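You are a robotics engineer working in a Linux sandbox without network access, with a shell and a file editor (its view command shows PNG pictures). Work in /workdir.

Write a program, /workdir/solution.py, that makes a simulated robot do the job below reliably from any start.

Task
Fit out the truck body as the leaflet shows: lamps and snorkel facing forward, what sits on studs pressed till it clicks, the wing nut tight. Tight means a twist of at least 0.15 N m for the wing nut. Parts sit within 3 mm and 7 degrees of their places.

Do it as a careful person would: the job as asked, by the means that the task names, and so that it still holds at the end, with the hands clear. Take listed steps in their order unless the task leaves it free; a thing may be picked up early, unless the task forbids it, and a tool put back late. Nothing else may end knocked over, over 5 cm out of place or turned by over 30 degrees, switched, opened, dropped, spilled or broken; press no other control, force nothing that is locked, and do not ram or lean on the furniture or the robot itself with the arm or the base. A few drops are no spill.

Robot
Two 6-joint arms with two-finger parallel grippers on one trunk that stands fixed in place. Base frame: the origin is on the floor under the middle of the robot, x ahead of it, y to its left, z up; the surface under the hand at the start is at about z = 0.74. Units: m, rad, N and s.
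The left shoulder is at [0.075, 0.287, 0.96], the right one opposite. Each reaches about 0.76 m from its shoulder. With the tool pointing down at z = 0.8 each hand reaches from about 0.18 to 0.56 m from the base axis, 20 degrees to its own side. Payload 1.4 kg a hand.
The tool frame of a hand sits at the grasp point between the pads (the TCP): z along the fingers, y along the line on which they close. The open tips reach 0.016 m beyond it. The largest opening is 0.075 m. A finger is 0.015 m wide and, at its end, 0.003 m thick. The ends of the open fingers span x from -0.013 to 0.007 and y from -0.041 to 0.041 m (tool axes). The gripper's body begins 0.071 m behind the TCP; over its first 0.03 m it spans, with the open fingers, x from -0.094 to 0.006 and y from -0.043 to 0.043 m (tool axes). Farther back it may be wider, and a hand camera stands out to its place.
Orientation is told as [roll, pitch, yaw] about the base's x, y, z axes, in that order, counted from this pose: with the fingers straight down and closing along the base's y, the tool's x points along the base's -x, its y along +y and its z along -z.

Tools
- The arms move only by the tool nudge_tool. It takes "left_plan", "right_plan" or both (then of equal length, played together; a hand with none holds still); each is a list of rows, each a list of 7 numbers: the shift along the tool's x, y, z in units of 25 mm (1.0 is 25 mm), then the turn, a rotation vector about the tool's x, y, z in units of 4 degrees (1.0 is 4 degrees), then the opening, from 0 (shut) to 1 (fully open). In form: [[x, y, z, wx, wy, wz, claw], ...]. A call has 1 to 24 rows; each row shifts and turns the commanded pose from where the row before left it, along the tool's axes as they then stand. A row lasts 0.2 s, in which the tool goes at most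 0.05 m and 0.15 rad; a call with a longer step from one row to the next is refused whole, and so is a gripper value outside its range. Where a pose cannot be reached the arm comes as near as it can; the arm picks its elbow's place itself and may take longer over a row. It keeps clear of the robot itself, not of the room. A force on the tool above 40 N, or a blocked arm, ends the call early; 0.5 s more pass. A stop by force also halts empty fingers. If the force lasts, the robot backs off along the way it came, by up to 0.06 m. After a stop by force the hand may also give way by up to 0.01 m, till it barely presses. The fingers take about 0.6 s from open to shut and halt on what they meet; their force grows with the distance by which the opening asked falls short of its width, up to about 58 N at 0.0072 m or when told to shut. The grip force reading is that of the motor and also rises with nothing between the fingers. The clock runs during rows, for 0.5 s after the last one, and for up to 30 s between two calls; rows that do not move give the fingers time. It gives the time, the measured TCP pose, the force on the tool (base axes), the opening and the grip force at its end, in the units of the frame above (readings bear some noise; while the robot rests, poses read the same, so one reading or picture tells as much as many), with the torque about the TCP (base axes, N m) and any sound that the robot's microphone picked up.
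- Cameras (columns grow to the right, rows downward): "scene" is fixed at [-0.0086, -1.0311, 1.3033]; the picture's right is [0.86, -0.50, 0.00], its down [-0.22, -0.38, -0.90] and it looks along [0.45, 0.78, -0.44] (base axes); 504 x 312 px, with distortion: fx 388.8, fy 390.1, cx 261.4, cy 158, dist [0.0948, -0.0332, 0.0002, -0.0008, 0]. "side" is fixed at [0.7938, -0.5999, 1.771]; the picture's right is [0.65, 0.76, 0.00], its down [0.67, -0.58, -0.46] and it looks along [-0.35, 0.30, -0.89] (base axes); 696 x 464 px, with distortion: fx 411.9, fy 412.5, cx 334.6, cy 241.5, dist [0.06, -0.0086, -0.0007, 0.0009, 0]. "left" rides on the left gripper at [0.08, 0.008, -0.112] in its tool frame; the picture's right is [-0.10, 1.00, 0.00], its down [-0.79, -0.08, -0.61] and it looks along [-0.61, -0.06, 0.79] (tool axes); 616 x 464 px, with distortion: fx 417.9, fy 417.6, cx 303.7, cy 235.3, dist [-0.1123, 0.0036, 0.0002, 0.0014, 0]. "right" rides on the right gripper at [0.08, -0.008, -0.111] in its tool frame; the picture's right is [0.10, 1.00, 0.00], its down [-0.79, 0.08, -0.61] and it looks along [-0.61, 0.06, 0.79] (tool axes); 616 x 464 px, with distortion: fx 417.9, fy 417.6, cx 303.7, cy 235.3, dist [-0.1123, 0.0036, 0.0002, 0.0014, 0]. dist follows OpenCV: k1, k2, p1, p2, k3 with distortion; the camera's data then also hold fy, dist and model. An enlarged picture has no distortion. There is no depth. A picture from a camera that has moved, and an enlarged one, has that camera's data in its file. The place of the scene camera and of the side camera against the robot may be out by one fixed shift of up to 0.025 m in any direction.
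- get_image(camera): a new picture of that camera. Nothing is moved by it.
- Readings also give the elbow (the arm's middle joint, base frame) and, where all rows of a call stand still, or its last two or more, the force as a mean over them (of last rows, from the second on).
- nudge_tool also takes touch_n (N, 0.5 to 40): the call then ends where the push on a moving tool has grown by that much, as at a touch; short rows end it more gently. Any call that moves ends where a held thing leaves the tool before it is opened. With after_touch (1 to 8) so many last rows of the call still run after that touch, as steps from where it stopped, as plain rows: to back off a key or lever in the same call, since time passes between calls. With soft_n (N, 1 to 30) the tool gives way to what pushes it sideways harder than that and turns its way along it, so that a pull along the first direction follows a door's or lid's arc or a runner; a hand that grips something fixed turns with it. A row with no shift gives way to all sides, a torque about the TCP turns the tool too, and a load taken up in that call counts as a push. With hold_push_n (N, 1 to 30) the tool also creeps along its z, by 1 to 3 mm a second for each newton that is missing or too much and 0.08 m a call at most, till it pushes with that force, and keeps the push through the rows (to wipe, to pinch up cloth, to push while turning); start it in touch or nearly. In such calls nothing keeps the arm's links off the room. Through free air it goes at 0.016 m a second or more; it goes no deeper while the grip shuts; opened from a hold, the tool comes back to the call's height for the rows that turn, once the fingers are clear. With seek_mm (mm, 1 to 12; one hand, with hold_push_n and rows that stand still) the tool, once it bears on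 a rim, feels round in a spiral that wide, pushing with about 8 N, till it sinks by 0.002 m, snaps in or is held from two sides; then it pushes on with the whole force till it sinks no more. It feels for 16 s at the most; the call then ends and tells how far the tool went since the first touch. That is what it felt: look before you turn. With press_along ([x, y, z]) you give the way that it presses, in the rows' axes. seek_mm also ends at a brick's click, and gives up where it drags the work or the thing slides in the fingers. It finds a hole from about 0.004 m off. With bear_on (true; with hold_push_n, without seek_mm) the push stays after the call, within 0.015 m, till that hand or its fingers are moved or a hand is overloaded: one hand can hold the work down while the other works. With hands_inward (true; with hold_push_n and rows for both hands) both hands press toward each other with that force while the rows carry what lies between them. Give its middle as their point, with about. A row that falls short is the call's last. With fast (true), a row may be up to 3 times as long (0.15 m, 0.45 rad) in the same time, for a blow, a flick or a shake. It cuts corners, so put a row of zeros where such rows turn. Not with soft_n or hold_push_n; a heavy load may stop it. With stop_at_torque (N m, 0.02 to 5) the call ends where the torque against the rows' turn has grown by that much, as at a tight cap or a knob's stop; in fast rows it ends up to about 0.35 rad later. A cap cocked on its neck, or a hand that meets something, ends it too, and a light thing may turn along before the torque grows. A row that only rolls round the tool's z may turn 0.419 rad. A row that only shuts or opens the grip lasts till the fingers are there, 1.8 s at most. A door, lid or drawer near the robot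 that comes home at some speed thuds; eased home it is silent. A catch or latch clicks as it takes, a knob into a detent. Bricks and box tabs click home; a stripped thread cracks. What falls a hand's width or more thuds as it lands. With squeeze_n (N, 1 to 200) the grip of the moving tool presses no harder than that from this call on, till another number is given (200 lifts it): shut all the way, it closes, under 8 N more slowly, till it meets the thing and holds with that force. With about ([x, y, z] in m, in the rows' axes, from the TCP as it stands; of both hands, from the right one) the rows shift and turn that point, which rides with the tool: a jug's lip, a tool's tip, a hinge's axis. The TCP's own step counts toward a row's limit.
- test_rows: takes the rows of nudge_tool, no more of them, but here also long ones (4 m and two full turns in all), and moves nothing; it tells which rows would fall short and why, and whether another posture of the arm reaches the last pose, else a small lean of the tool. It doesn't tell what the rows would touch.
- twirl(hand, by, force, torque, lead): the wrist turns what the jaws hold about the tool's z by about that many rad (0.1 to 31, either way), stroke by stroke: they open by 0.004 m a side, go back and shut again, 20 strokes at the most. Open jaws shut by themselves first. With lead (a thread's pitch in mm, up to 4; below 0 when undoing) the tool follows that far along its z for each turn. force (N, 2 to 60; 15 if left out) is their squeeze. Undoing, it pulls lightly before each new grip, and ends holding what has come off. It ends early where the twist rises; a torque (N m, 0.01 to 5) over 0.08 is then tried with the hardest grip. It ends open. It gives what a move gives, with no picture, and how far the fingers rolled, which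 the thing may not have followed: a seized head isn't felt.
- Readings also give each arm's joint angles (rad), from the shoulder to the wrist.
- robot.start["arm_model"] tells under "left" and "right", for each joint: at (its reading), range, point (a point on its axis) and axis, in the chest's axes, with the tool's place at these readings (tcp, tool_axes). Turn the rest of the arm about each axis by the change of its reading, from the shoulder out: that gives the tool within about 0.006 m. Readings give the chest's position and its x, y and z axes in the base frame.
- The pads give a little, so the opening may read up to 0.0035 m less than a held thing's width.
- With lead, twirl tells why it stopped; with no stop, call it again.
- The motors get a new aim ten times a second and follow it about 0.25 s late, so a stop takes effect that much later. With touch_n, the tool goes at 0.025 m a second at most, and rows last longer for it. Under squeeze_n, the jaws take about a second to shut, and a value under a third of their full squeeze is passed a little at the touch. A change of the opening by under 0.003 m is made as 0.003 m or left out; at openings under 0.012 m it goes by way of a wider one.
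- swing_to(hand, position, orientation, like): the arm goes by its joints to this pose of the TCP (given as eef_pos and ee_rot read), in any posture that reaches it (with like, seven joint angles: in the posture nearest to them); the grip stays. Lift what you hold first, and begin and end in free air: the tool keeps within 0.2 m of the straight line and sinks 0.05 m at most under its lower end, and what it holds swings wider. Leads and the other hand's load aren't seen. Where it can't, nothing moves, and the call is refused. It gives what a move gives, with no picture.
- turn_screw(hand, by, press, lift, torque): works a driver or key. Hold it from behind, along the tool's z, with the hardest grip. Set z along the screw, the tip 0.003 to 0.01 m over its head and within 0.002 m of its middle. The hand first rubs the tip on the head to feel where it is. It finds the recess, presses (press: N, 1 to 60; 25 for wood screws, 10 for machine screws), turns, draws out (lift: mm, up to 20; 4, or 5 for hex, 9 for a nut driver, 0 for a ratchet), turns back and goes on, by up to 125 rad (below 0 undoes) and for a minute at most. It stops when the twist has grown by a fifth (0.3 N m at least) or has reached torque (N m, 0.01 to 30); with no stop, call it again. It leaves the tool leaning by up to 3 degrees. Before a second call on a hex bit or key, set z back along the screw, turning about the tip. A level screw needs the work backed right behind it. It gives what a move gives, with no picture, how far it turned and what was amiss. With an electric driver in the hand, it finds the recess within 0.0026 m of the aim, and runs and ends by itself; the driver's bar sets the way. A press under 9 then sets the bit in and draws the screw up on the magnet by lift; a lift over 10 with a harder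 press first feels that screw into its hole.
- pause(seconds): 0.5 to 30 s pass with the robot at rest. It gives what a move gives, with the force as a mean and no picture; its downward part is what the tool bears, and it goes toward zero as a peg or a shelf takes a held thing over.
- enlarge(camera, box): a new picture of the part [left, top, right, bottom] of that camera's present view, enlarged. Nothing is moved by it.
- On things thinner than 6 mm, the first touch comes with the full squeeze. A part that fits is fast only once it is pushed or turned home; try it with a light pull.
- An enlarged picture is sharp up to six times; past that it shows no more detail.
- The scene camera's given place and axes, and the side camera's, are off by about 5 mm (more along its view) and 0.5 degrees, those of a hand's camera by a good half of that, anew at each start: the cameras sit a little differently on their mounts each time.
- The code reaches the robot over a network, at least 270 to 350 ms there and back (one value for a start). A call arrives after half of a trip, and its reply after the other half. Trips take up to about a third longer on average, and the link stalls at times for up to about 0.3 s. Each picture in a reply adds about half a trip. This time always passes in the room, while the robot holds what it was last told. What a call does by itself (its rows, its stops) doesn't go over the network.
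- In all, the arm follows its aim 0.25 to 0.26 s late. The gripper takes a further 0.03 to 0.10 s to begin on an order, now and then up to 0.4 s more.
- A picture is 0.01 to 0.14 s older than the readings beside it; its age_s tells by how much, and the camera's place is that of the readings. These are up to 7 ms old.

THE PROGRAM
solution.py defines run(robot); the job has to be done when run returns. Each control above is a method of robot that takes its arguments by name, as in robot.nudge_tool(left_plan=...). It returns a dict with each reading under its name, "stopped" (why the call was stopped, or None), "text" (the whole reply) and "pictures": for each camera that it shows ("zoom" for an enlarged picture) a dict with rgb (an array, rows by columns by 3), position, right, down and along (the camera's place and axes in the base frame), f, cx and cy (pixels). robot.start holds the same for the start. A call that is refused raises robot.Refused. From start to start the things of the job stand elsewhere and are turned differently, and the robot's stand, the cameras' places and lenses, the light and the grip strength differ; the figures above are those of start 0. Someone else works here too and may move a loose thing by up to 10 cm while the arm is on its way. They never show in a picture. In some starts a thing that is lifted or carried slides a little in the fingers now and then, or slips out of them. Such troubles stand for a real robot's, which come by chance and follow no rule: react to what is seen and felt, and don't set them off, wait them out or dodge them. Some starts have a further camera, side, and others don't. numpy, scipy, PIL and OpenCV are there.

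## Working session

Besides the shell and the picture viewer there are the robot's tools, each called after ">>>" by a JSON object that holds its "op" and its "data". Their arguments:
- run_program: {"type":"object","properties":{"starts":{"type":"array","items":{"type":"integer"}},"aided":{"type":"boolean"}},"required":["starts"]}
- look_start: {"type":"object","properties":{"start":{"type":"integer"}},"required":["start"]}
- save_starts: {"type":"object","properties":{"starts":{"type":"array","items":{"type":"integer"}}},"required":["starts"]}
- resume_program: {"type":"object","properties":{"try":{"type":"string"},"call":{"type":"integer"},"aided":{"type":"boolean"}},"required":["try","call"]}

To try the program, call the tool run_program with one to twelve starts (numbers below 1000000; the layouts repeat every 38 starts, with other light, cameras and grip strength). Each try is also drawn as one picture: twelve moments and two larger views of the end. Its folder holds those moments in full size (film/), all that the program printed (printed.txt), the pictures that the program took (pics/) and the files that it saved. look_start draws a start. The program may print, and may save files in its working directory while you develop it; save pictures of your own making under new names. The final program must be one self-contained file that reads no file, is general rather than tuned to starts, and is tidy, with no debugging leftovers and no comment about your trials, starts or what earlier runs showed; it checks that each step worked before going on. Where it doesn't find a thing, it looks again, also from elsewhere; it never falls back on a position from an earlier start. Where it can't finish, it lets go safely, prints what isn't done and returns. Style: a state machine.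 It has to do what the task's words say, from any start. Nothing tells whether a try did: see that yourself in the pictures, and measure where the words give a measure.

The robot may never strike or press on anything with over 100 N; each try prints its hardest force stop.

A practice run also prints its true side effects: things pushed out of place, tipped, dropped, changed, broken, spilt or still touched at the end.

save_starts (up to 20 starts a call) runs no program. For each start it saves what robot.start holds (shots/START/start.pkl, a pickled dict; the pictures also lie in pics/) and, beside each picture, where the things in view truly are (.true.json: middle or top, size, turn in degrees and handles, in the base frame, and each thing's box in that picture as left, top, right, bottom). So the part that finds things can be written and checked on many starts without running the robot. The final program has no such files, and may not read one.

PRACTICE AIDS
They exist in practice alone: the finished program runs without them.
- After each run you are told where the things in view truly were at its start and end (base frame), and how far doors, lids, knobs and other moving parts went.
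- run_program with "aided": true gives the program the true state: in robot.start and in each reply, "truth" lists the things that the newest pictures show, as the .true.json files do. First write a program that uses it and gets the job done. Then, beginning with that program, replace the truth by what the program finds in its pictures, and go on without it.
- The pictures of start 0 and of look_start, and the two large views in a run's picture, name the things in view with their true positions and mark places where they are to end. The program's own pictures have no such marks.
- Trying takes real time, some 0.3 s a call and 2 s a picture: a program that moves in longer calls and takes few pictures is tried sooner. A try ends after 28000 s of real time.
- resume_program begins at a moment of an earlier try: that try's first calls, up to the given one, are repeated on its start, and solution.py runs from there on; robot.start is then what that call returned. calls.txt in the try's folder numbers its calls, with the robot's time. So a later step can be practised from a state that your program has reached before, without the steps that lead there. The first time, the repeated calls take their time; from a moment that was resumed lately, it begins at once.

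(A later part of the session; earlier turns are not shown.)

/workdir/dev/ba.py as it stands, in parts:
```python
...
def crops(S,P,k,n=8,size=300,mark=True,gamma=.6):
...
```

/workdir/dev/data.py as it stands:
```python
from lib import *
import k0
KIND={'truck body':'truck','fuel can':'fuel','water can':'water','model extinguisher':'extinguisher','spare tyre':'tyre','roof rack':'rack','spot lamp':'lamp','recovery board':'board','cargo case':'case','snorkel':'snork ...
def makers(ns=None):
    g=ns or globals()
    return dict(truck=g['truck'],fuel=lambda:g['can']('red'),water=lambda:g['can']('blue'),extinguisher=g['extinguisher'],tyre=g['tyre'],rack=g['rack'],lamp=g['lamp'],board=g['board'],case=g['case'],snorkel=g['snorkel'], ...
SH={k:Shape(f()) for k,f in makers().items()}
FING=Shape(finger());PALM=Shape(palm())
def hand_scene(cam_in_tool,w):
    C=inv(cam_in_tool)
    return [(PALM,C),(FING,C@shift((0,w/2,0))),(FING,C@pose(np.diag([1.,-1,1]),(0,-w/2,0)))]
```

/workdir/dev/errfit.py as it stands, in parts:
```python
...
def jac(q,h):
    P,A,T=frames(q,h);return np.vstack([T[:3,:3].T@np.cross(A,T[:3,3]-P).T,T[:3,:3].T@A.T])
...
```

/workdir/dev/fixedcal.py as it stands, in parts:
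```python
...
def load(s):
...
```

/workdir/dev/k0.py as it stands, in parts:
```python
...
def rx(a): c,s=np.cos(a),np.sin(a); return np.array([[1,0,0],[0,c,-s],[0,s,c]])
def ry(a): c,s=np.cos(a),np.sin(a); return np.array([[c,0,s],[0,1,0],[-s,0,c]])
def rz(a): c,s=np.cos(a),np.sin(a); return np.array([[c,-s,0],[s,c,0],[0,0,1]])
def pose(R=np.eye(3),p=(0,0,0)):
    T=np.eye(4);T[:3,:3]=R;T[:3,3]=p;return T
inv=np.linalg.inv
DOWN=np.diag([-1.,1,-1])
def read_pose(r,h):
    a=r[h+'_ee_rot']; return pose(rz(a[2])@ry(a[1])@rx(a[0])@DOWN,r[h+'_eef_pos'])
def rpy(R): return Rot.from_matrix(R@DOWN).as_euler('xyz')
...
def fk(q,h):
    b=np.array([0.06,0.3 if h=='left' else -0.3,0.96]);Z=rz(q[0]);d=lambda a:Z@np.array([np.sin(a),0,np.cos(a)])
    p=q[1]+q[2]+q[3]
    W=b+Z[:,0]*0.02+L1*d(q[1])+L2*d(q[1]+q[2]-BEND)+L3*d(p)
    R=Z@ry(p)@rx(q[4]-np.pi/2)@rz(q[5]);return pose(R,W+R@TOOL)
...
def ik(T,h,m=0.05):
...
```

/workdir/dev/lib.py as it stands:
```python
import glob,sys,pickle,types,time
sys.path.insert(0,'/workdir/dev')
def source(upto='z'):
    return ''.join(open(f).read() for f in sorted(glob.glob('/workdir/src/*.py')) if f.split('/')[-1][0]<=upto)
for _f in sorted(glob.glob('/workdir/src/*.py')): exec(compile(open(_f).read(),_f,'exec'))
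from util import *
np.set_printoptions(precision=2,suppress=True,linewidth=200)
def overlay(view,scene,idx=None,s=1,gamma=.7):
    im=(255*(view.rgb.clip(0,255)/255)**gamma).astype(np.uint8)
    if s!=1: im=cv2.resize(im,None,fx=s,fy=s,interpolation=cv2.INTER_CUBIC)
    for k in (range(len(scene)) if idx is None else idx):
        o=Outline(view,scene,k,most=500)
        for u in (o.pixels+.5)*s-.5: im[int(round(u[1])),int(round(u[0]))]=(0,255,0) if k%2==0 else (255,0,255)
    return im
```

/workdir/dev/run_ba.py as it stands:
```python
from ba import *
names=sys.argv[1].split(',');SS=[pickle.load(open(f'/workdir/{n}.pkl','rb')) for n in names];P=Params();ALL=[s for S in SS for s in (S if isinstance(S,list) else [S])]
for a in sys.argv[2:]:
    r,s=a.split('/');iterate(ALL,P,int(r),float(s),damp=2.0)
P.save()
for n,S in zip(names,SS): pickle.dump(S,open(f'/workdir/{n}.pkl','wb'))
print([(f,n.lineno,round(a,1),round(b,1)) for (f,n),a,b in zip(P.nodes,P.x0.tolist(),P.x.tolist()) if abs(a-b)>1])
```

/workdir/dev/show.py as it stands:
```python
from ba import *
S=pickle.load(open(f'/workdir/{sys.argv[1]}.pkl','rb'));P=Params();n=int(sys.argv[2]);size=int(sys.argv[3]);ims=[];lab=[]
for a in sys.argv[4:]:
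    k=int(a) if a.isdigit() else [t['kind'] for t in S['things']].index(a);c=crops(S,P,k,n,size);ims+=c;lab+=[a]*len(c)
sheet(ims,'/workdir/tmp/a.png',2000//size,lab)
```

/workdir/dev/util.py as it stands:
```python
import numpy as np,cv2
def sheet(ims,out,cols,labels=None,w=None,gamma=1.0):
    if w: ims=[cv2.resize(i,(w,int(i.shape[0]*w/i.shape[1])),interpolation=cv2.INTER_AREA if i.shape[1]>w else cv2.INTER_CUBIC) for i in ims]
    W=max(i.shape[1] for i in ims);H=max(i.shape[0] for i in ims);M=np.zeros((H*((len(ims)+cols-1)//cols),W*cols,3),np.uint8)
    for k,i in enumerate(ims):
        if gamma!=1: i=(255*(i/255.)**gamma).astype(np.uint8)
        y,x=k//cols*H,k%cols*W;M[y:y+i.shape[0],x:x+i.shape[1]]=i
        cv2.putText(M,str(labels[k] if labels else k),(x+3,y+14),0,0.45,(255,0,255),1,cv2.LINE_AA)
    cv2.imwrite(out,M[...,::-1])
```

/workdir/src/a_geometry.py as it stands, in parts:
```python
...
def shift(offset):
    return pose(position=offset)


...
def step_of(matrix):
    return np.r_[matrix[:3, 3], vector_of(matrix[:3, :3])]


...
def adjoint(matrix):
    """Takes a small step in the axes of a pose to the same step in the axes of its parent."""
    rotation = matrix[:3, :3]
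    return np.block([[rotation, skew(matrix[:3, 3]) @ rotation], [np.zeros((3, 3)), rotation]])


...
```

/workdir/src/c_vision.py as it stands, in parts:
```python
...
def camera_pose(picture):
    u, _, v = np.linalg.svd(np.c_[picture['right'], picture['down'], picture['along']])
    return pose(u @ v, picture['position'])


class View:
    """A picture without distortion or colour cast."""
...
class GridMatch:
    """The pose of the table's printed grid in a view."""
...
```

```bash
cd /workdir && cat > dev/exp1.py <<'E'
import pickle
def run(robot):
    s=robot.start;out=open('log.txt','w');log=[]
    tr=[t for t in s['truth'] if t['name']=='truck body'][0];TT=pose(rz(np.radians(tr['yaw'])),[*tr['centre'][:2],0.74])
    h='left'
    def show(t,r): print(t,r['time_s'],r['stopped'],r[h+'_eef_pos'],r[h+'_ee_rot'],r[h+'_ft_force'],r[h+'_moment'],r[h+'_width'],r[h+'_finger_force'],file=out);log.append((t,r));return r
    T=TT@pose(DOWN,[-.229,0.02,.078])@pose(rz(np.pi/2))
    if ik(T,h) is None: T=T@pose(rz(np.pi))
    U=T.copy();U[2,3]+=.06
    show('swing',robot.swing_to(hand=h,position=list(U[:3,3]),orientation=list(rpy(U[:3,:3]))))
    show('down',robot.nudge_tool(left_plan=[[0,0,.4,0,0,0,.4]]*6+[[0,0,0,0,0,0,.4]]*2))
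    show('shut',robot.nudge_tool(left_plan=[[0,0,0,0,0,0,0]]*4))
    d=T[:3,:3].T@np.array([0,1,0])
    for k in range(6):
        r=show('pull',robot.nudge_tool(left_plan=[[*(d*.2),0,0,0,0]]*4))
        if r['stopped']: break
    print(r['text'],file=out)
    show('open',robot.nudge_tool(left_plan=[[0,0,0,0,0,0,.4]]*4))
    show('up',robot.nudge_tool(left_plan=[[0,0,-1,0,0,0,.4]]*3))
E
cat dev/k0.py dev/exp1.py > solution.py
```

```text
(no output)
```

>>> {"op": "run_program", "data": {"starts": [2], "aided": true}}

```text
start 2: the program ran to its end; ended at 19 s after 11 calls; force stops 0; side effects: none; picture: runs/011_start2/film.png
truly, at the start (base frame, m): truck body middle [0.411, -0.044, 0.818], turned -89.0 degrees; fuel can middle [0.55, 0.079, 0.763], turned -67.0 degrees; water can middle [0.576, 0.246, 0.763], turned 121.0 degrees; model extinguisher middle [0.23, 0.434, 0.763], turned -117.0 degrees; spare tyre middle [0.509, 0.364, 0.757], turned 22.0 degrees; roof rack middle [0.55, -0.423, 0.756], turned -121.0 degrees; spot lamp middle [0.39, -0.375, 0.747], turned -137.0 degrees; spot lamp middle [0.253, -0.127, 0.747], turned 36.0 degrees; spot lamp middle [0.367, -0.329, 0.747], turned 18.0 degrees; spot lamp middle [0.602, -0.217, 0.747], turned 121.0 degrees; recovery board middle [0.21, 0.04, 0.756], turned -72.0 degrees; recovery board middle [0.258, 0.056, 0.756], turned -72.0 degrees; cargo case middle [0.245, -0.198, 0.754], turned -2.0 degrees; snorkel middle [0.25, -0.491, 0.748], turned 116.0 degrees; winch middle [0.295, -0.367, 0.751], turned 128.0 degrees; bull bar middle [0.408, -0.527, 0.778], turned 9.0 degrees
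truly, at the end (base frame, m): truck body middle [0.412, 0.035, 0.818], turned -89.0 degrees; fuel can middle [0.55, 0.079, 0.763], turned -67.0 degrees; water can middle [0.576, 0.246, 0.763], turned 121.0 degrees; model extinguisher middle [0.23, 0.434, 0.763], turned -117.0 degrees; spare tyre middle [0.509, 0.364, 0.757], turned 22.0 degrees; roof rack middle [0.55, -0.423, 0.756], turned -121.0 degrees; spot lamp middle [0.39, -0.375, 0.747], turned -137.0 degrees; spot lamp middle [0.253, -0.127, 0.747], turned 36.0 degrees; spot lamp middle [0.367, -0.329, 0.747], turned 18.0 degrees; spot lamp middle [0.602, -0.217, 0.747], turned 121.0 degrees; recovery board middle [0.21, 0.04, 0.756], turned -72.0 degrees; recovery board middle [0.258, 0.056, 0.756], turned -72.0 degrees; cargo case middle [0.245, -0.198, 0.754], turned -2.0 degrees; snorkel middle [0.25, -0.491, 0.748], turned 116.0 degrees; winch middle [0.295, -0.367, 0.751], turned 128.0 degrees; bull bar middle [0.408, -0.527, 0.778], turned 9.0 degrees
```

```bash
cd /workdir && cat runs/011_start2/log.txt
```

```text
swing 1.2 None [0.4134, 0.1878, 0.875] [0.014, 0.051, 0.051] [-5.7, 1.0, -1.3] [-0.05, 0.06, 0.07] 0.075 0.1
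down 3.6 None [0.4311, 0.1837, 0.829] [-0.008, -0.019, 0.034] [0.3, -0.5, 2.4] [-0.03, 0.02, 0.06] 0.0296 0.0
shut 5.4 None [0.4309, 0.1841, 0.8282] [-0.008, -0.019, 0.032] [1.3, 1.3, 4.0] [-0.47, -0.17, 0.13] 0.005 53.1
pull 7.1 None [0.4319, 0.1879, 0.8283] [-0.025, -0.019, 0.037] [7.5, -7.1, 6.0] [0.64, 0.43, 0.21] 0.005 53.2
pull 8.7 None [0.4321, 0.1896, 0.8281] [-0.068, -0.023, 0.035] [4.7, -11.5, 5.4] [0.95, -0.08, 0.28] 0.0054 52.6
pull 10.3 None [0.4335, 0.2069, 0.828] [-0.096, -0.024, 0.028] [4.6, -10.6, 5.3] [0.7, -0.04, 0.16] 0.0059 52.9
pull 11.9 None [0.4347, 0.2236, 0.8278] [-0.106, -0.026, 0.028] [4.9, -12.2, 5.7] [0.65, -0.04, 0.16] 0.0061 53.0
pull 13.6 None [0.4356, 0.2416, 0.8278] [-0.106, -0.026, 0.029] [6.1, -12.6, 6.6] [0.77, 0.0, 0.17] 0.0061 53.3
pull 15.2 None [0.4365, 0.2645, 0.8277] [-0.105, -0.028, 0.03] [5.5, -11.3, 5.4] [0.62, -0.04, 0.17] 0.0061 53.2
time_s: 15.2
left_eef_pos: [0.4365, 0.2645, 0.8277]
left_ee_rot: [-0.105, -0.028, 0.03]
left_ft_force: [5.5, -11.3, 5.4]
left_moment: [0.62, -0.04, 0.17]
left_width: 0.0061
left_finger_force: 53.2
left_joint angles: [0.042, 0.66, 0.0, 1.56, 0.887, 1.468, 0.072]
left_elbow: [0.2422, 0.2921, 1.169]
right_eef_pos: [0.3067, -0.1285, 1.0009]
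right_ee_rot: [0.014, 0.003, 0.014]
right_ft_force: [0.2, -0.2, -0.7]
right_moment: [-0.01, 0.0, 0.01]
right_width: 0.075
right_finger_force: 0.1
right_joint angles: [0.529, 0.251, 0.0, 1.459, 1.426, 1.557, 0.515]
right_elbow: [0.1338, -0.2572, 1.2161]
left joints allow a turn about the tool's z of: [2.094, -2.094]
chest position: [0.0001, -0.0004, 0.9599]
chest axes: [[1.0, 0.0, 0.0001], [0.0, 1.0, 0.0003], [-0.0001, -0.0003, 1.0]]
open 17.0 None [0.4355, 0.2762, 0.8258] [-0.096, -0.026, 0.029] [2.8, -6.5, 3.3] [0.05, 0.0, 0.05] 0.0307 3.1
up 18.4 None [0.4314, 0.2997, 0.8829] [-0.023, -0.005, 0.033] [-0.1, 0.4, -0.1] [-0.1, -0.06, 0.1] 0.0301 0.1
```

```bash
cd /workdir
cat > dev/exp2.py <<'E'
import pickle
def run(robot):
    s=robot.start;log=[];rng=np.random.default_rng(int(abs(s['left_eef_pos'][0])*1e4))
    H=('left','right')
    for pi,(x,y,z,o) in enumerate([(.33,.33,.98,[0,0,0]),(.52,.22,.99,[0,-.6,0]),(.36,.3,.96,[.5,-.1,0])]):
        cmd={}
        for h in H:
            sg=1 if h=='left' else -1;oo=[o[0]*-sg,o[1],o[2]];r=robot.swing_to(hand=h,position=[x,y*sg,z],orientation=oo);cmd[h]=pose(rz(oo[2])@ry(oo[1])@rx(oo[0])@DOWN,[x,y*sg,z])
        def go(Q):
            plans={}
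            for h in H:
                rows=[]
                for q in Q[h]:
                    T=fk(q,h);D=inv(cmd[h])@T;cmd[h]=T;rows.append([*(D[:3,3]/.025),*(Rot.from_matrix(D[:3,:3]).as_rotvec()/np.radians(4)),1])
                plans[h+'_plan']=[[float(v) for v in r_] for r_ in rows]
            return robot.nudge_tool(**plans)
        Q=lambda r,h:ik(read_pose(r,h),h,-.2)
        r=robot.pause(seconds=2);q0={h:Q(r,h) for h in H};r=go({h:[q0[h]]*3 for h in H})
        for k in range(44):
            n=(2,5)[k%2];q={h:Q(r,h) for h in H};a={}
            for h in H:
                sg=np.where(abs(q[h]-q0[h])>.02,-np.sign(q[h]-q0[h]),rng.choice([-1,1],6))
                a[h]=sg*np.array([.008,.02,.021,.017,.017,.015])*rng.uniform(.5,1.9,6)
            r1=go({h:[q[h]+a[h]*.6]+[q[h]+a[h]]*n for h in H})
            q1={h:Q(r1,h) for h in H}
            r2=go({h:[q1[h]+a[h]*.3]+[q1[h]]*2 for h in H})
            e=dict(p=pi,n=n,q=q,a=a,r0=r,r1=r1,r2=r2);r=r2
            if pi==0: e['pic']=robot.get_image(camera='left')['pictures']['left']
            log.append(e)
    pickle.dump(log,open('pulse.pkl','wb'))
E
cat dev/k0.py dev/exp2.py > solution.py
```

```text
(no output)
```

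>>> {"op": "run_program", "data": {"starts": [0,5]}}

```text
start 0: the program ran to its end; ended at 464 s after 320 calls; force stops 0; side effects: none; picture: runs/012_start0/film.png
truly, at the start (base frame, m): truck body middle [0.56, -0.126, 0.818], turned -104.0 degrees; fuel can middle [0.44, 0.321, 0.763], turned -100.0 degrees; water can middle [0.27, 0.335, 0.763], turned -54.0 degrees; model extinguisher middle [0.596, 0.177, 0.763], turned -40.0 degrees; spare tyre middle [0.549, 0.311, 0.757], turned -94.0 degrees; roof rack middle [0.612, -0.508, 0.756], turned -59.0 degrees; spot lamp middle [0.303, -0.168, 0.747], turned -122.0 degrees; spot lamp middle [0.371, -0.049, 0.747], turned -43.0 degrees; spot lamp middle [0.251, -0.501, 0.747], turned -157.0 degrees; spot lamp middle [0.362, -0.111, 0.747], turned 95.0 degrees; recovery board middle [0.27, 0.024, 0.756], turned -92.0 degrees; recovery board middle [0.32, 0.022, 0.756], turned -92.0 degrees; cargo case middle [0.304, -0.221, 0.754], turned 5.0 degrees; snorkel middle [0.374, -0.552, 0.748], turned 111.0 degrees; winch middle [0.239, -0.387, 0.751], turned -24.0 degrees; bull bar middle [0.328, -0.382, 0.748], turned -170.0 degrees
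truly, at the end (base frame, m): truck body middle [0.56, -0.126, 0.818], turned -104.0 degrees; fuel can middle [0.44, 0.321, 0.763], turned -100.0 degrees; water can middle [0.27, 0.335, 0.763], turned -54.0 degrees; model extinguisher middle [0.596, 0.177, 0.763], turned -40.0 degrees; spare tyre middle [0.549, 0.311, 0.757], turned -94.0 degrees; roof rack middle [0.612, -0.508, 0.756], turned -59.0 degrees; spot lamp middle [0.303, -0.168, 0.747], turned -122.0 degrees; spot lamp middle [0.371, -0.049, 0.747], turned -43.0 degrees; spot lamp middle [0.251, -0.501, 0.747], turned -157.0 degrees; spot lamp middle [0.362, -0.111, 0.747], turned 95.0 degrees; recovery board middle [0.27, 0.024, 0.756], turned -92.0 degrees; recovery board middle [0.32, 0.022, 0.756], turned -92.0 degrees; cargo case middle [0.304, -0.221, 0.754], turned 5.0 degrees; snorkel middle [0.374, -0.552, 0.748], turned 111.0 degrees; winch middle [0.239, -0.387, 0.751], turned -24.0 degrees; bull bar middle [0.328, -0.382, 0.748], turned -170.0 degrees

start 5: the program ran to its end; ended at 451 s after 320 calls; force stops 0; side effects: none; picture: runs/012_start5/film.png
truly, at the start (base frame, m): truck body middle [0.508, -0.019, 0.818], turned 93.0 degrees; fuel can middle [0.313, 0.492, 0.763], turned 51.0 degrees; water can middle [0.269, 0.428, 0.763], turned 125.0 degrees; model extinguisher middle [0.242, -0.082, 0.763], turned -92.0 degrees; spare tyre middle [0.44, 0.325, 0.757], turned -72.0 degrees; roof rack middle [0.64, -0.41, 0.756], turned 74.0 degrees; spot lamp middle [0.287, -0.176, 0.747], turned -45.0 degrees; spot lamp middle [0.201, -0.303, 0.747], turned -142.0 degrees; spot lamp middle [0.213, -0.012, 0.747], turned 32.0 degrees; spot lamp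 middle [0.365, -0.152, 0.747], turned -100.0 degrees; recovery board middle [0.298, 0.112, 0.756], turned -94.0 degrees; recovery board middle [0.348, 0.108, 0.756], turned -94.0 degrees; cargo case middle [0.292, -0.012, 0.754], turned -90.0 degrees; snorkel middle [0.344, -0.299, 0.748], turned 174.0 degrees; winch middle [0.389, -0.438, 0.751], turned 110.0 degrees; bull bar middle [0.327, -0.44, 0.748], turned -175.0 degrees
truly, at the end (base frame, m): truck body middle [0.508, -0.019, 0.818], turned 93.0 degrees; fuel can middle [0.313, 0.492, 0.763], turned 51.0 degrees; water can middle [0.269, 0.428, 0.763], turned 125.0 degrees; model extinguisher middle [0.242, -0.082, 0.763], turned -92.0 degrees; spare tyre middle [0.44, 0.325, 0.757], turned -72.0 degrees; roof rack middle [0.64, -0.41, 0.756], turned 74.0 degrees; spot lamp middle [0.287, -0.176, 0.747], turned -45.0 degrees; spot lamp middle [0.201, -0.303, 0.747], turned -142.0 degrees; spot lamp middle [0.213, -0.012, 0.747], turned 32.0 degrees; spot lamp middle [0.365, -0.152, 0.747], turned -100.0 degrees; recovery board middle [0.298, 0.112, 0.756], turned -94.0 degrees; recovery board middle [0.348, 0.108, 0.756], turned -94.0 degrees; cargo case middle [0.292, -0.012, 0.754], turned -90.0 degrees; snorkel middle [0.344, -0.299, 0.748], turned 174.0 degrees; winch middle [0.389, -0.438, 0.751], turned 110.0 degrees; bull bar middle [0.327, -0.44, 0.748], turned -175.0 degrees
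```

```bash
cd /workdir && export OMP_NUM_THREADS=1 OPENBLAS_NUM_THREADS=1 && cat >> dev/util.py <<'E'
def plot(series,xl,yl,title='',size=(330,260),lines=False):
    W,H=size;im=np.full((H,W,3),255,np.uint8);cols=[(200,0,0),(0,0,220),(0,150,0),(220,130,0),(150,0,150),(0,160,160),(90,90,90),(0,0,0)]
    P=lambda x,y:(int((x-xl[0])/(xl[1]-xl[0])*W),int(H-(y-yl[0])/(yl[1]-yl[0])*H))
    for ax,l in enumerate((xl,yl)):
        st=10**np.floor(np.log10((l[1]-l[0])/2));st*=2 if (l[1]-l[0])/st>12 else 1
        for t in np.arange(np.ceil(l[0]/st),l[1]/st)*st:
            a,b=(P(t,yl[0]),P(t,yl[1])) if ax==0 else (P(xl[0],t),P(xl[1],t));cv2.line(im,a,b,(150,)*3 if abs(t)<1e-9 else (228,)*3,1);cv2.putText(im,f'{t:g}',(a[0]+1,a[1]-2),0,.3,(0,0,0),1)
    for k,(x,y) in enumerate(series):
        pts=[P(a,b) for a,b in zip(x,y) if np.isfinite(a+b)]
        for p in pts: cv2.circle(im,p,2 if not lines else 1,cols[k%8],-1)
        if lines: cv2.polylines(im,[np.array(pts)],False,cols[k%8],1,cv2.LINE_AA)
    cv2.putText(im,title,(40,14),0,.42,(0,0,0),1,cv2.LINE_AA);return im
E
cat > /tmp/p.py <<'E'
import sys;sys.path.insert(0,'/workdir/dev')
from errfit import *
ims=[];Ls=[pickle.load(open(f'/workdir/runs/012_start{s}/pulse.pkl','rb')) for s in(0,5)]
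Q=lambda r,h:k0.ik(k0.read_pose(r,h),h,-.2)
for L in Ls:
  for h in('left','right'):
    for j in range(6):
        ims.append(plot([([e['a'][h][j]*1e3 for e in L if e['p']==p and e['n']==n],[(Q(e['r2'],h)-e['q'][h])[j]*1e3 for e in L if e['p']==p and e['n']==n]) for n in(2,5) for p in range(3)],(-42,42),(-30,30),f'{h} J{j+1}'))
for L in Ls:
    D=[]
    for e in L[:44]:
        p=e['pic'];v=View(p);C=camera_pose(p);T=k0.read_pose(e['r2'],'left');M=inv(T)@C
        if not D: G=shift((.4,.3,.74));A=adjoint(inv(G)@T);m=GridMatch(v,inv(C)@G,A@np.diag([.008]*3+[.05]*3)**2@A.T+np.diag([1,1,0,0,0,1]),hand_scene(M,.075));G=C@m.place
        else: A=adjoint(inv(G)@T);m=GridMatch(v,inv(C)@G,A@np.diag([.002]*3+[.01]*3)**2@A.T,hand_scene(M,.075))
        err=step_of(inv(T)@G@inv(m.place)@inv(M));D.append((err,Q(e['r2'],'left'),Q(e['r2'],'left')-e['q']['left'],e['a']['left']))
    E=np.array([d[0] for d in D]);print('err sd',E.std(0)*U);J=jac(D[0][1],'left');dq=np.linalg.solve(J,(E-E.mean(0)).T).T;print('as joints mrad',dq.std(0)*1e3)
    if L is Ls[0]:
      for j in range(6): ims.append(plot([([d[2][j]*1e3 for d in D],dq[:,j]*1e3)],(-30,30),(-8,8),f'true-read J{j+1} vs last move'))
sheet(ims,'/workdir/tmp/a.png',6)
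E
python /tmp/p.py
```

```text
err sd [0.48 0.46 0.17 0.03 0.08 0.09]
as joints mrad [1.58 0.88 1.66 0.92 0.65 0.72]
err sd [0.42 0.51 0.3  0.06 0.04 0.09]
as joints mrad [1.75 1.54 2.31 1.25 1.11 0.96]
```

View /workdir/tmp/a.png

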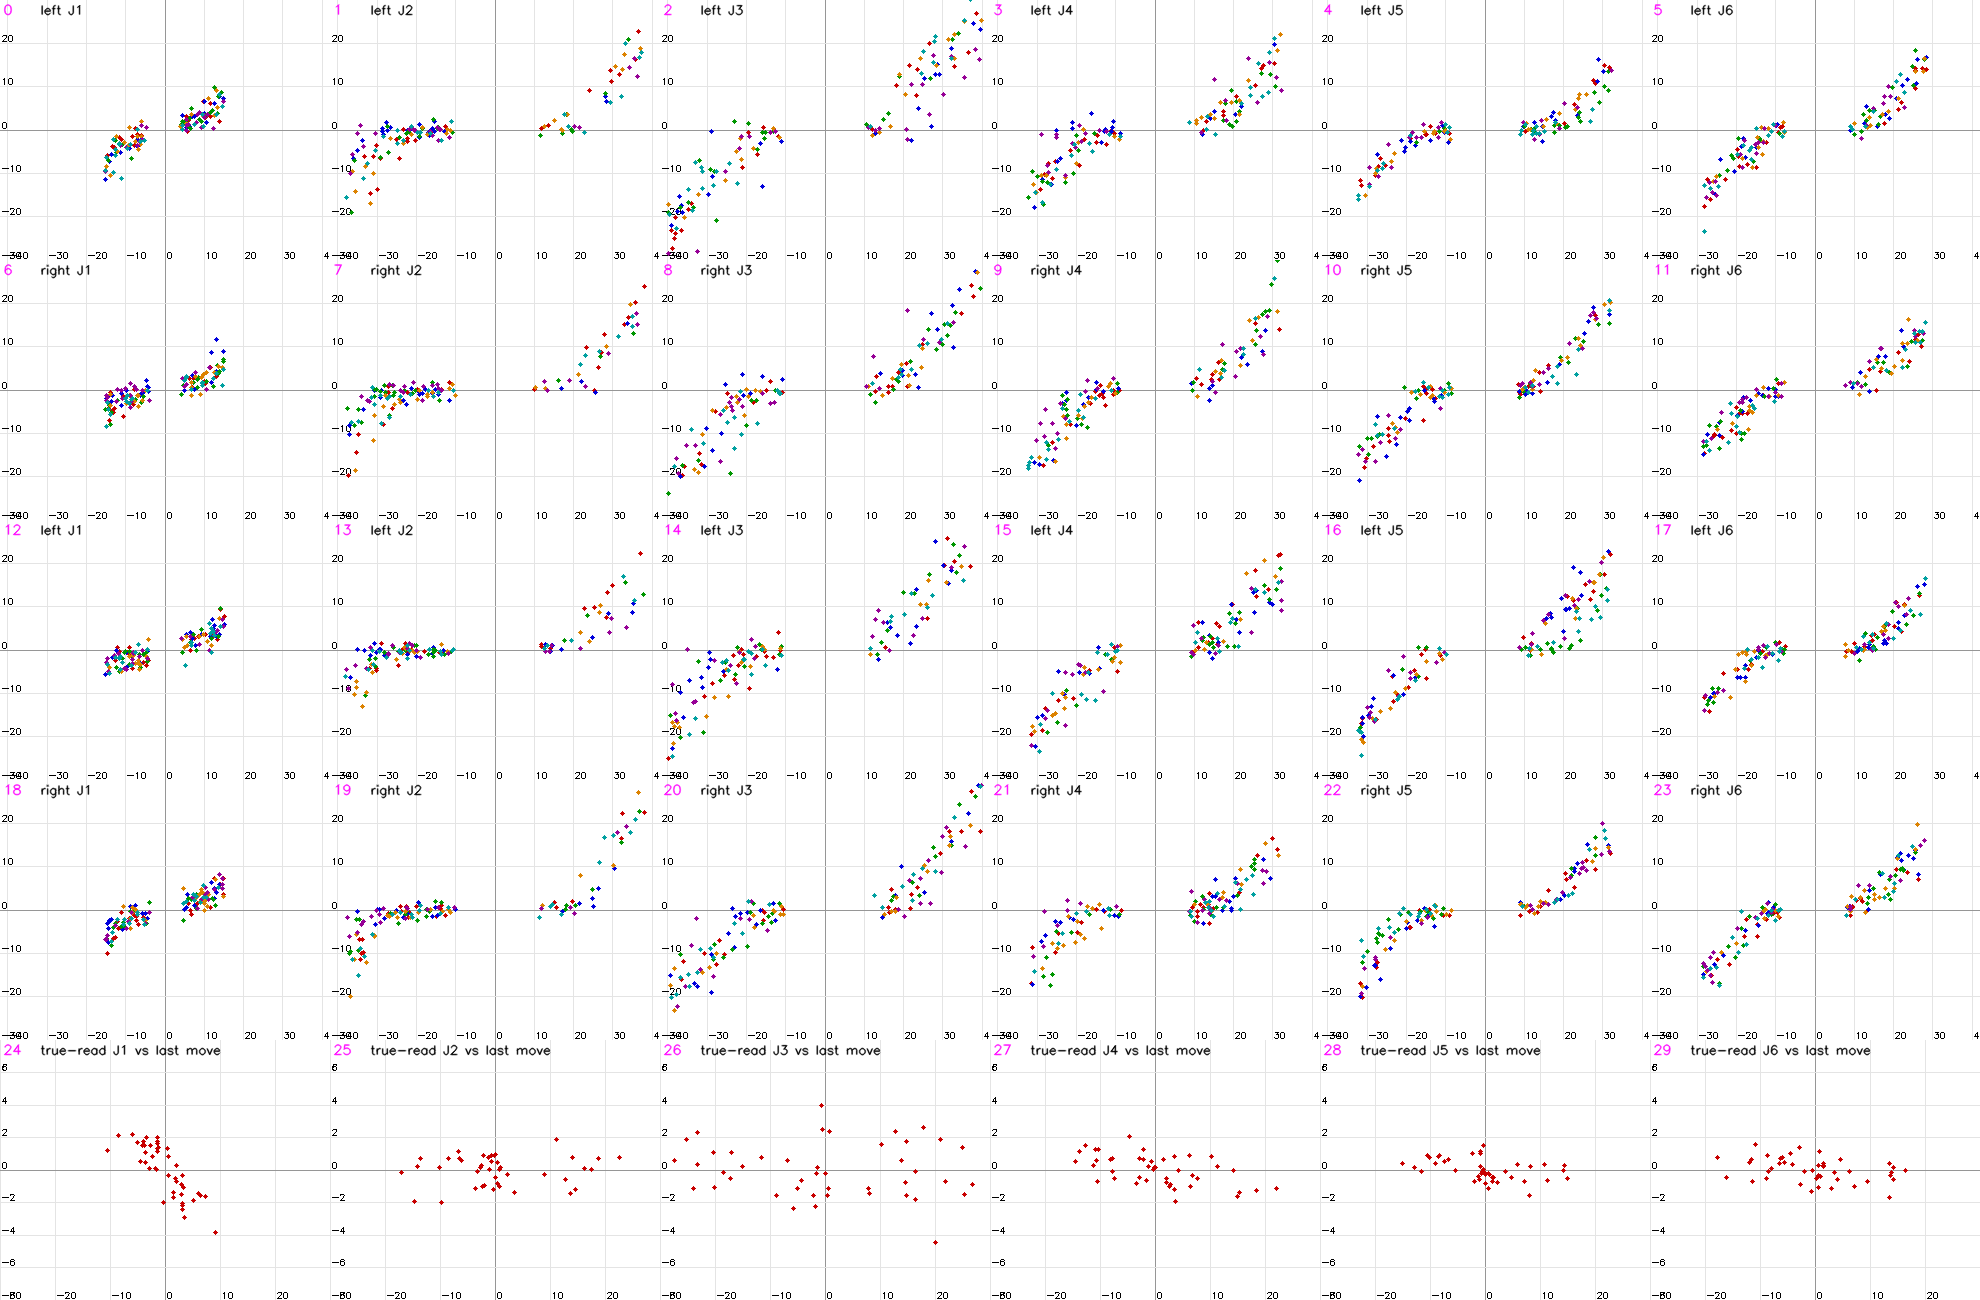

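```bash
cd /workdir && python - <<'E'
import sys;sys.path.insert(0,'dev')
from util import *
ims=[];lab=[]
for s in(2,19,26,14,29,5,3,37,28,7,10,18,6,33,25,21,20,34,4,23):
    ims.append(cv2.imread(f'shots/{s}/pics/000_side.png')[...,::-1].copy());lab.append(s)
sheet([cv2.resize(i,(480,320),interpolation=cv2.INTER_AREA) for i in ims],'tmp/a.png',4,lab,gamma=.8)
E
```

```text
(no output)
```

View /workdir/tmp/a.png

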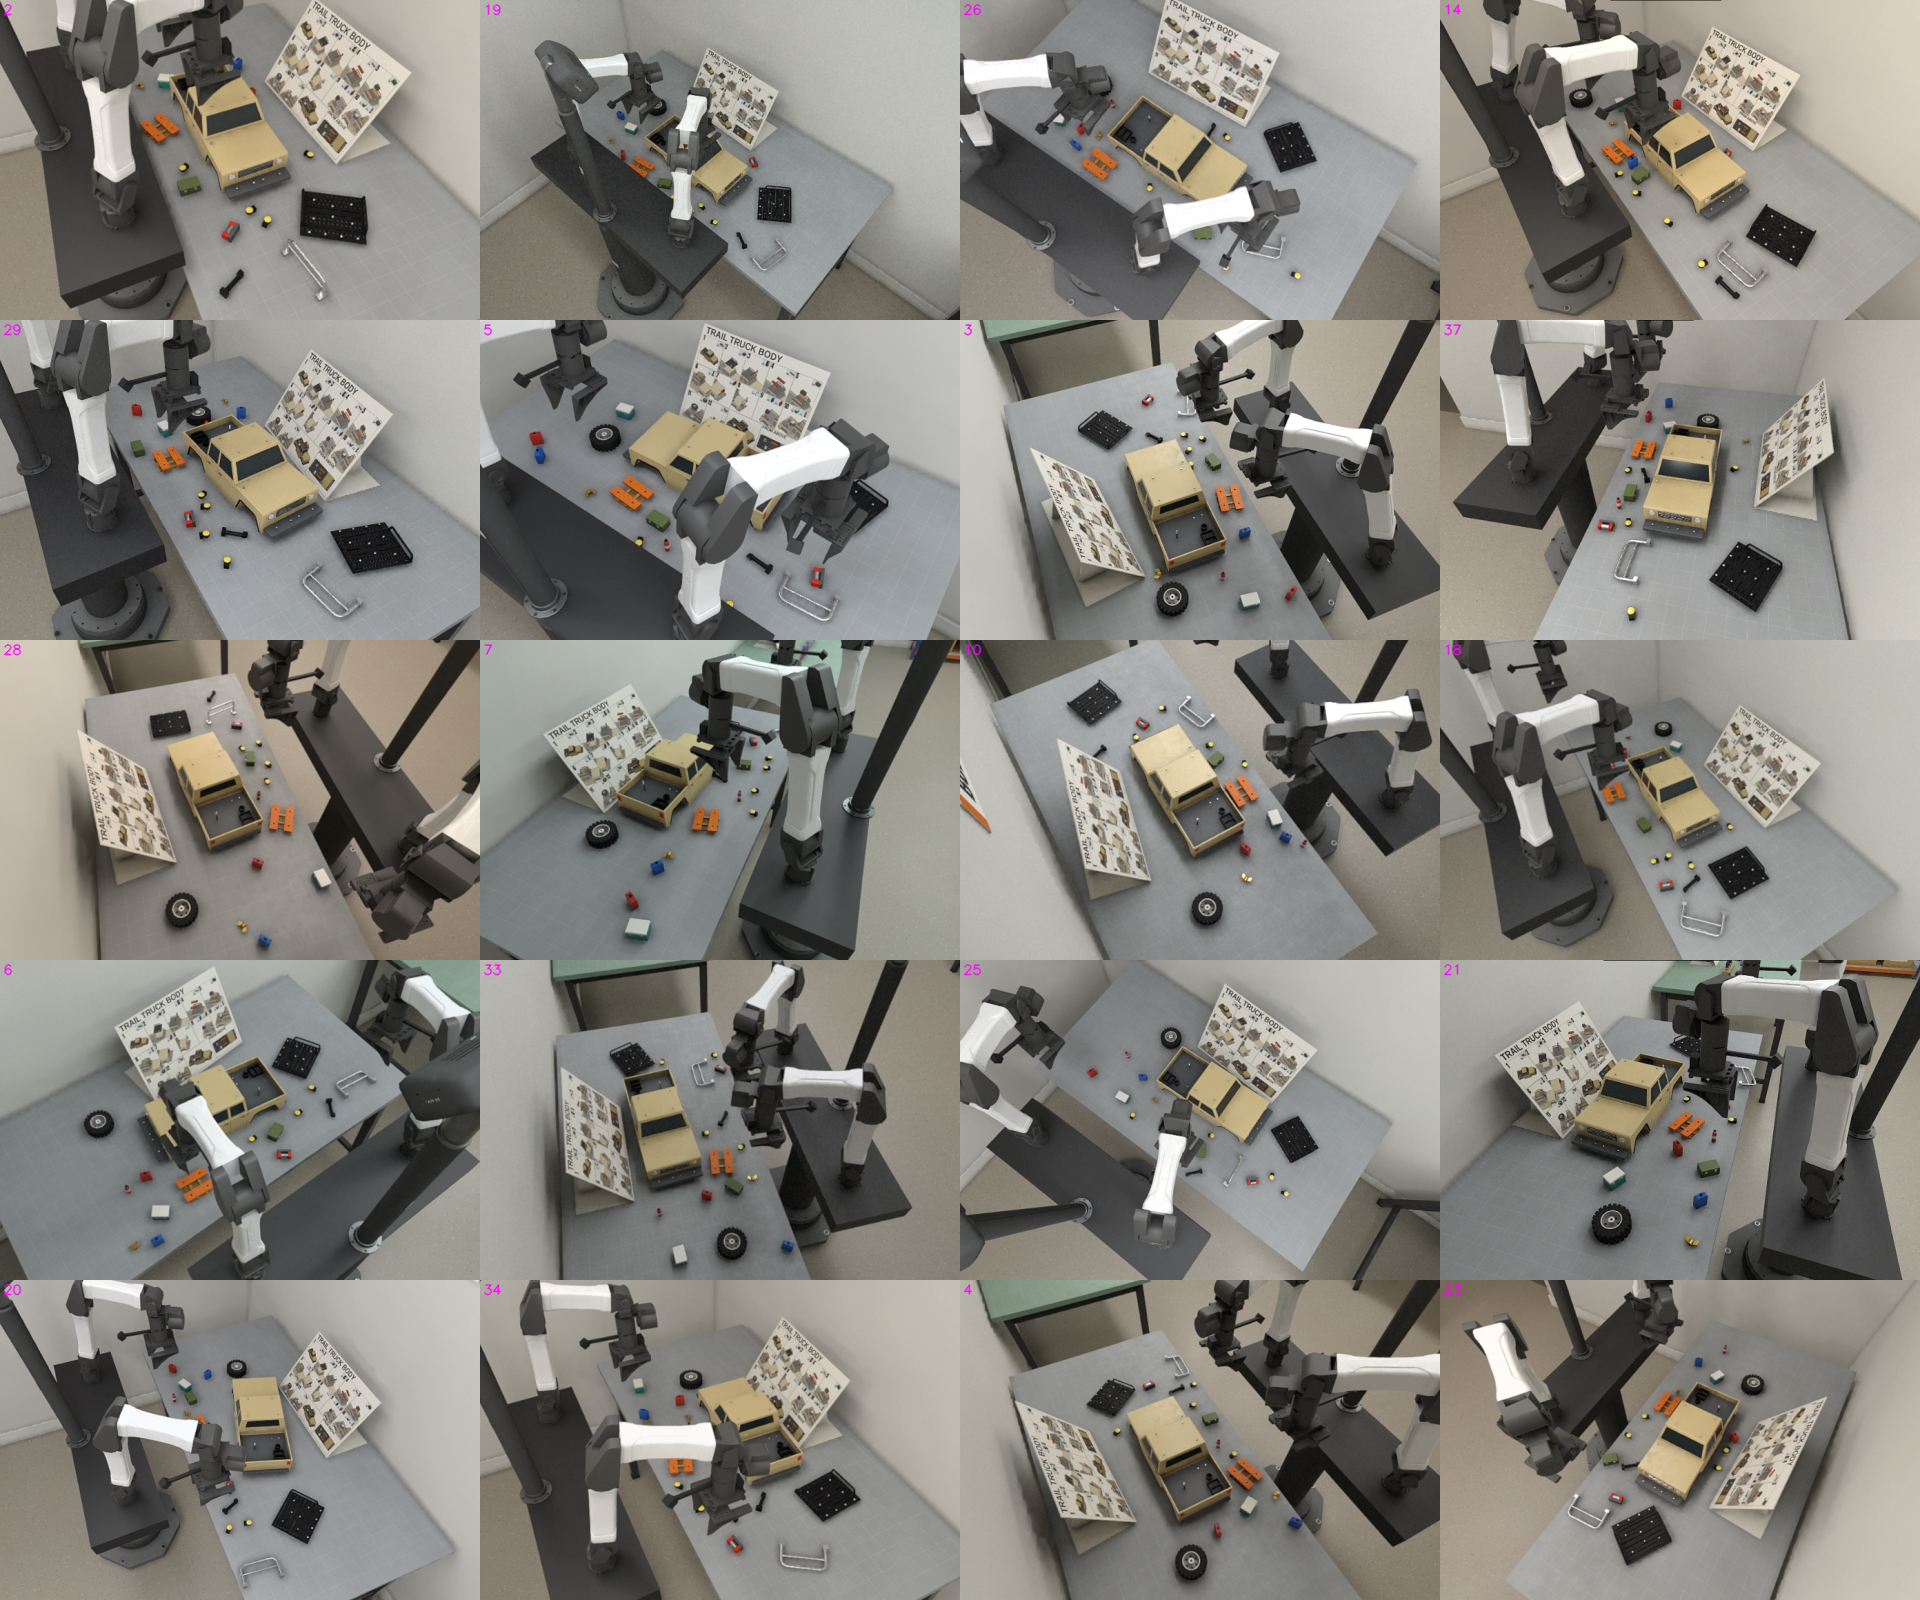

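```bash
cd /workdir && export OMP_NUM_THREADS=1 OPENBLAS_NUM_THREADS=1 && cat > /tmp/v.py <<'E'
import sys;sys.path.insert(0,'/workdir/dev')
from data import *
import fixedcal
ims=[]
for s in(1,13,21):
    D=fixedcal.load(s)
    for i in(0,20):
        l=D['log'][i];v=View(l['p']);ims.append(overlay(v,[],gamma=.6))
        im=ims[-1]
        for t in range(0,700,50):
            cv2.putText(im,str(t),(t,10),0,.3,(255,0,0));cv2.putText(im,str(t),(0,t),0,.3,(255,0,0))
            for u in range(0,700,50): cv2.circle(im,(t,u),1,(255,0,0),-1)
sheet(ims,'tmp/a.png',2,w=900)
E
python /tmp/v.py
```

```text
(no output)
```

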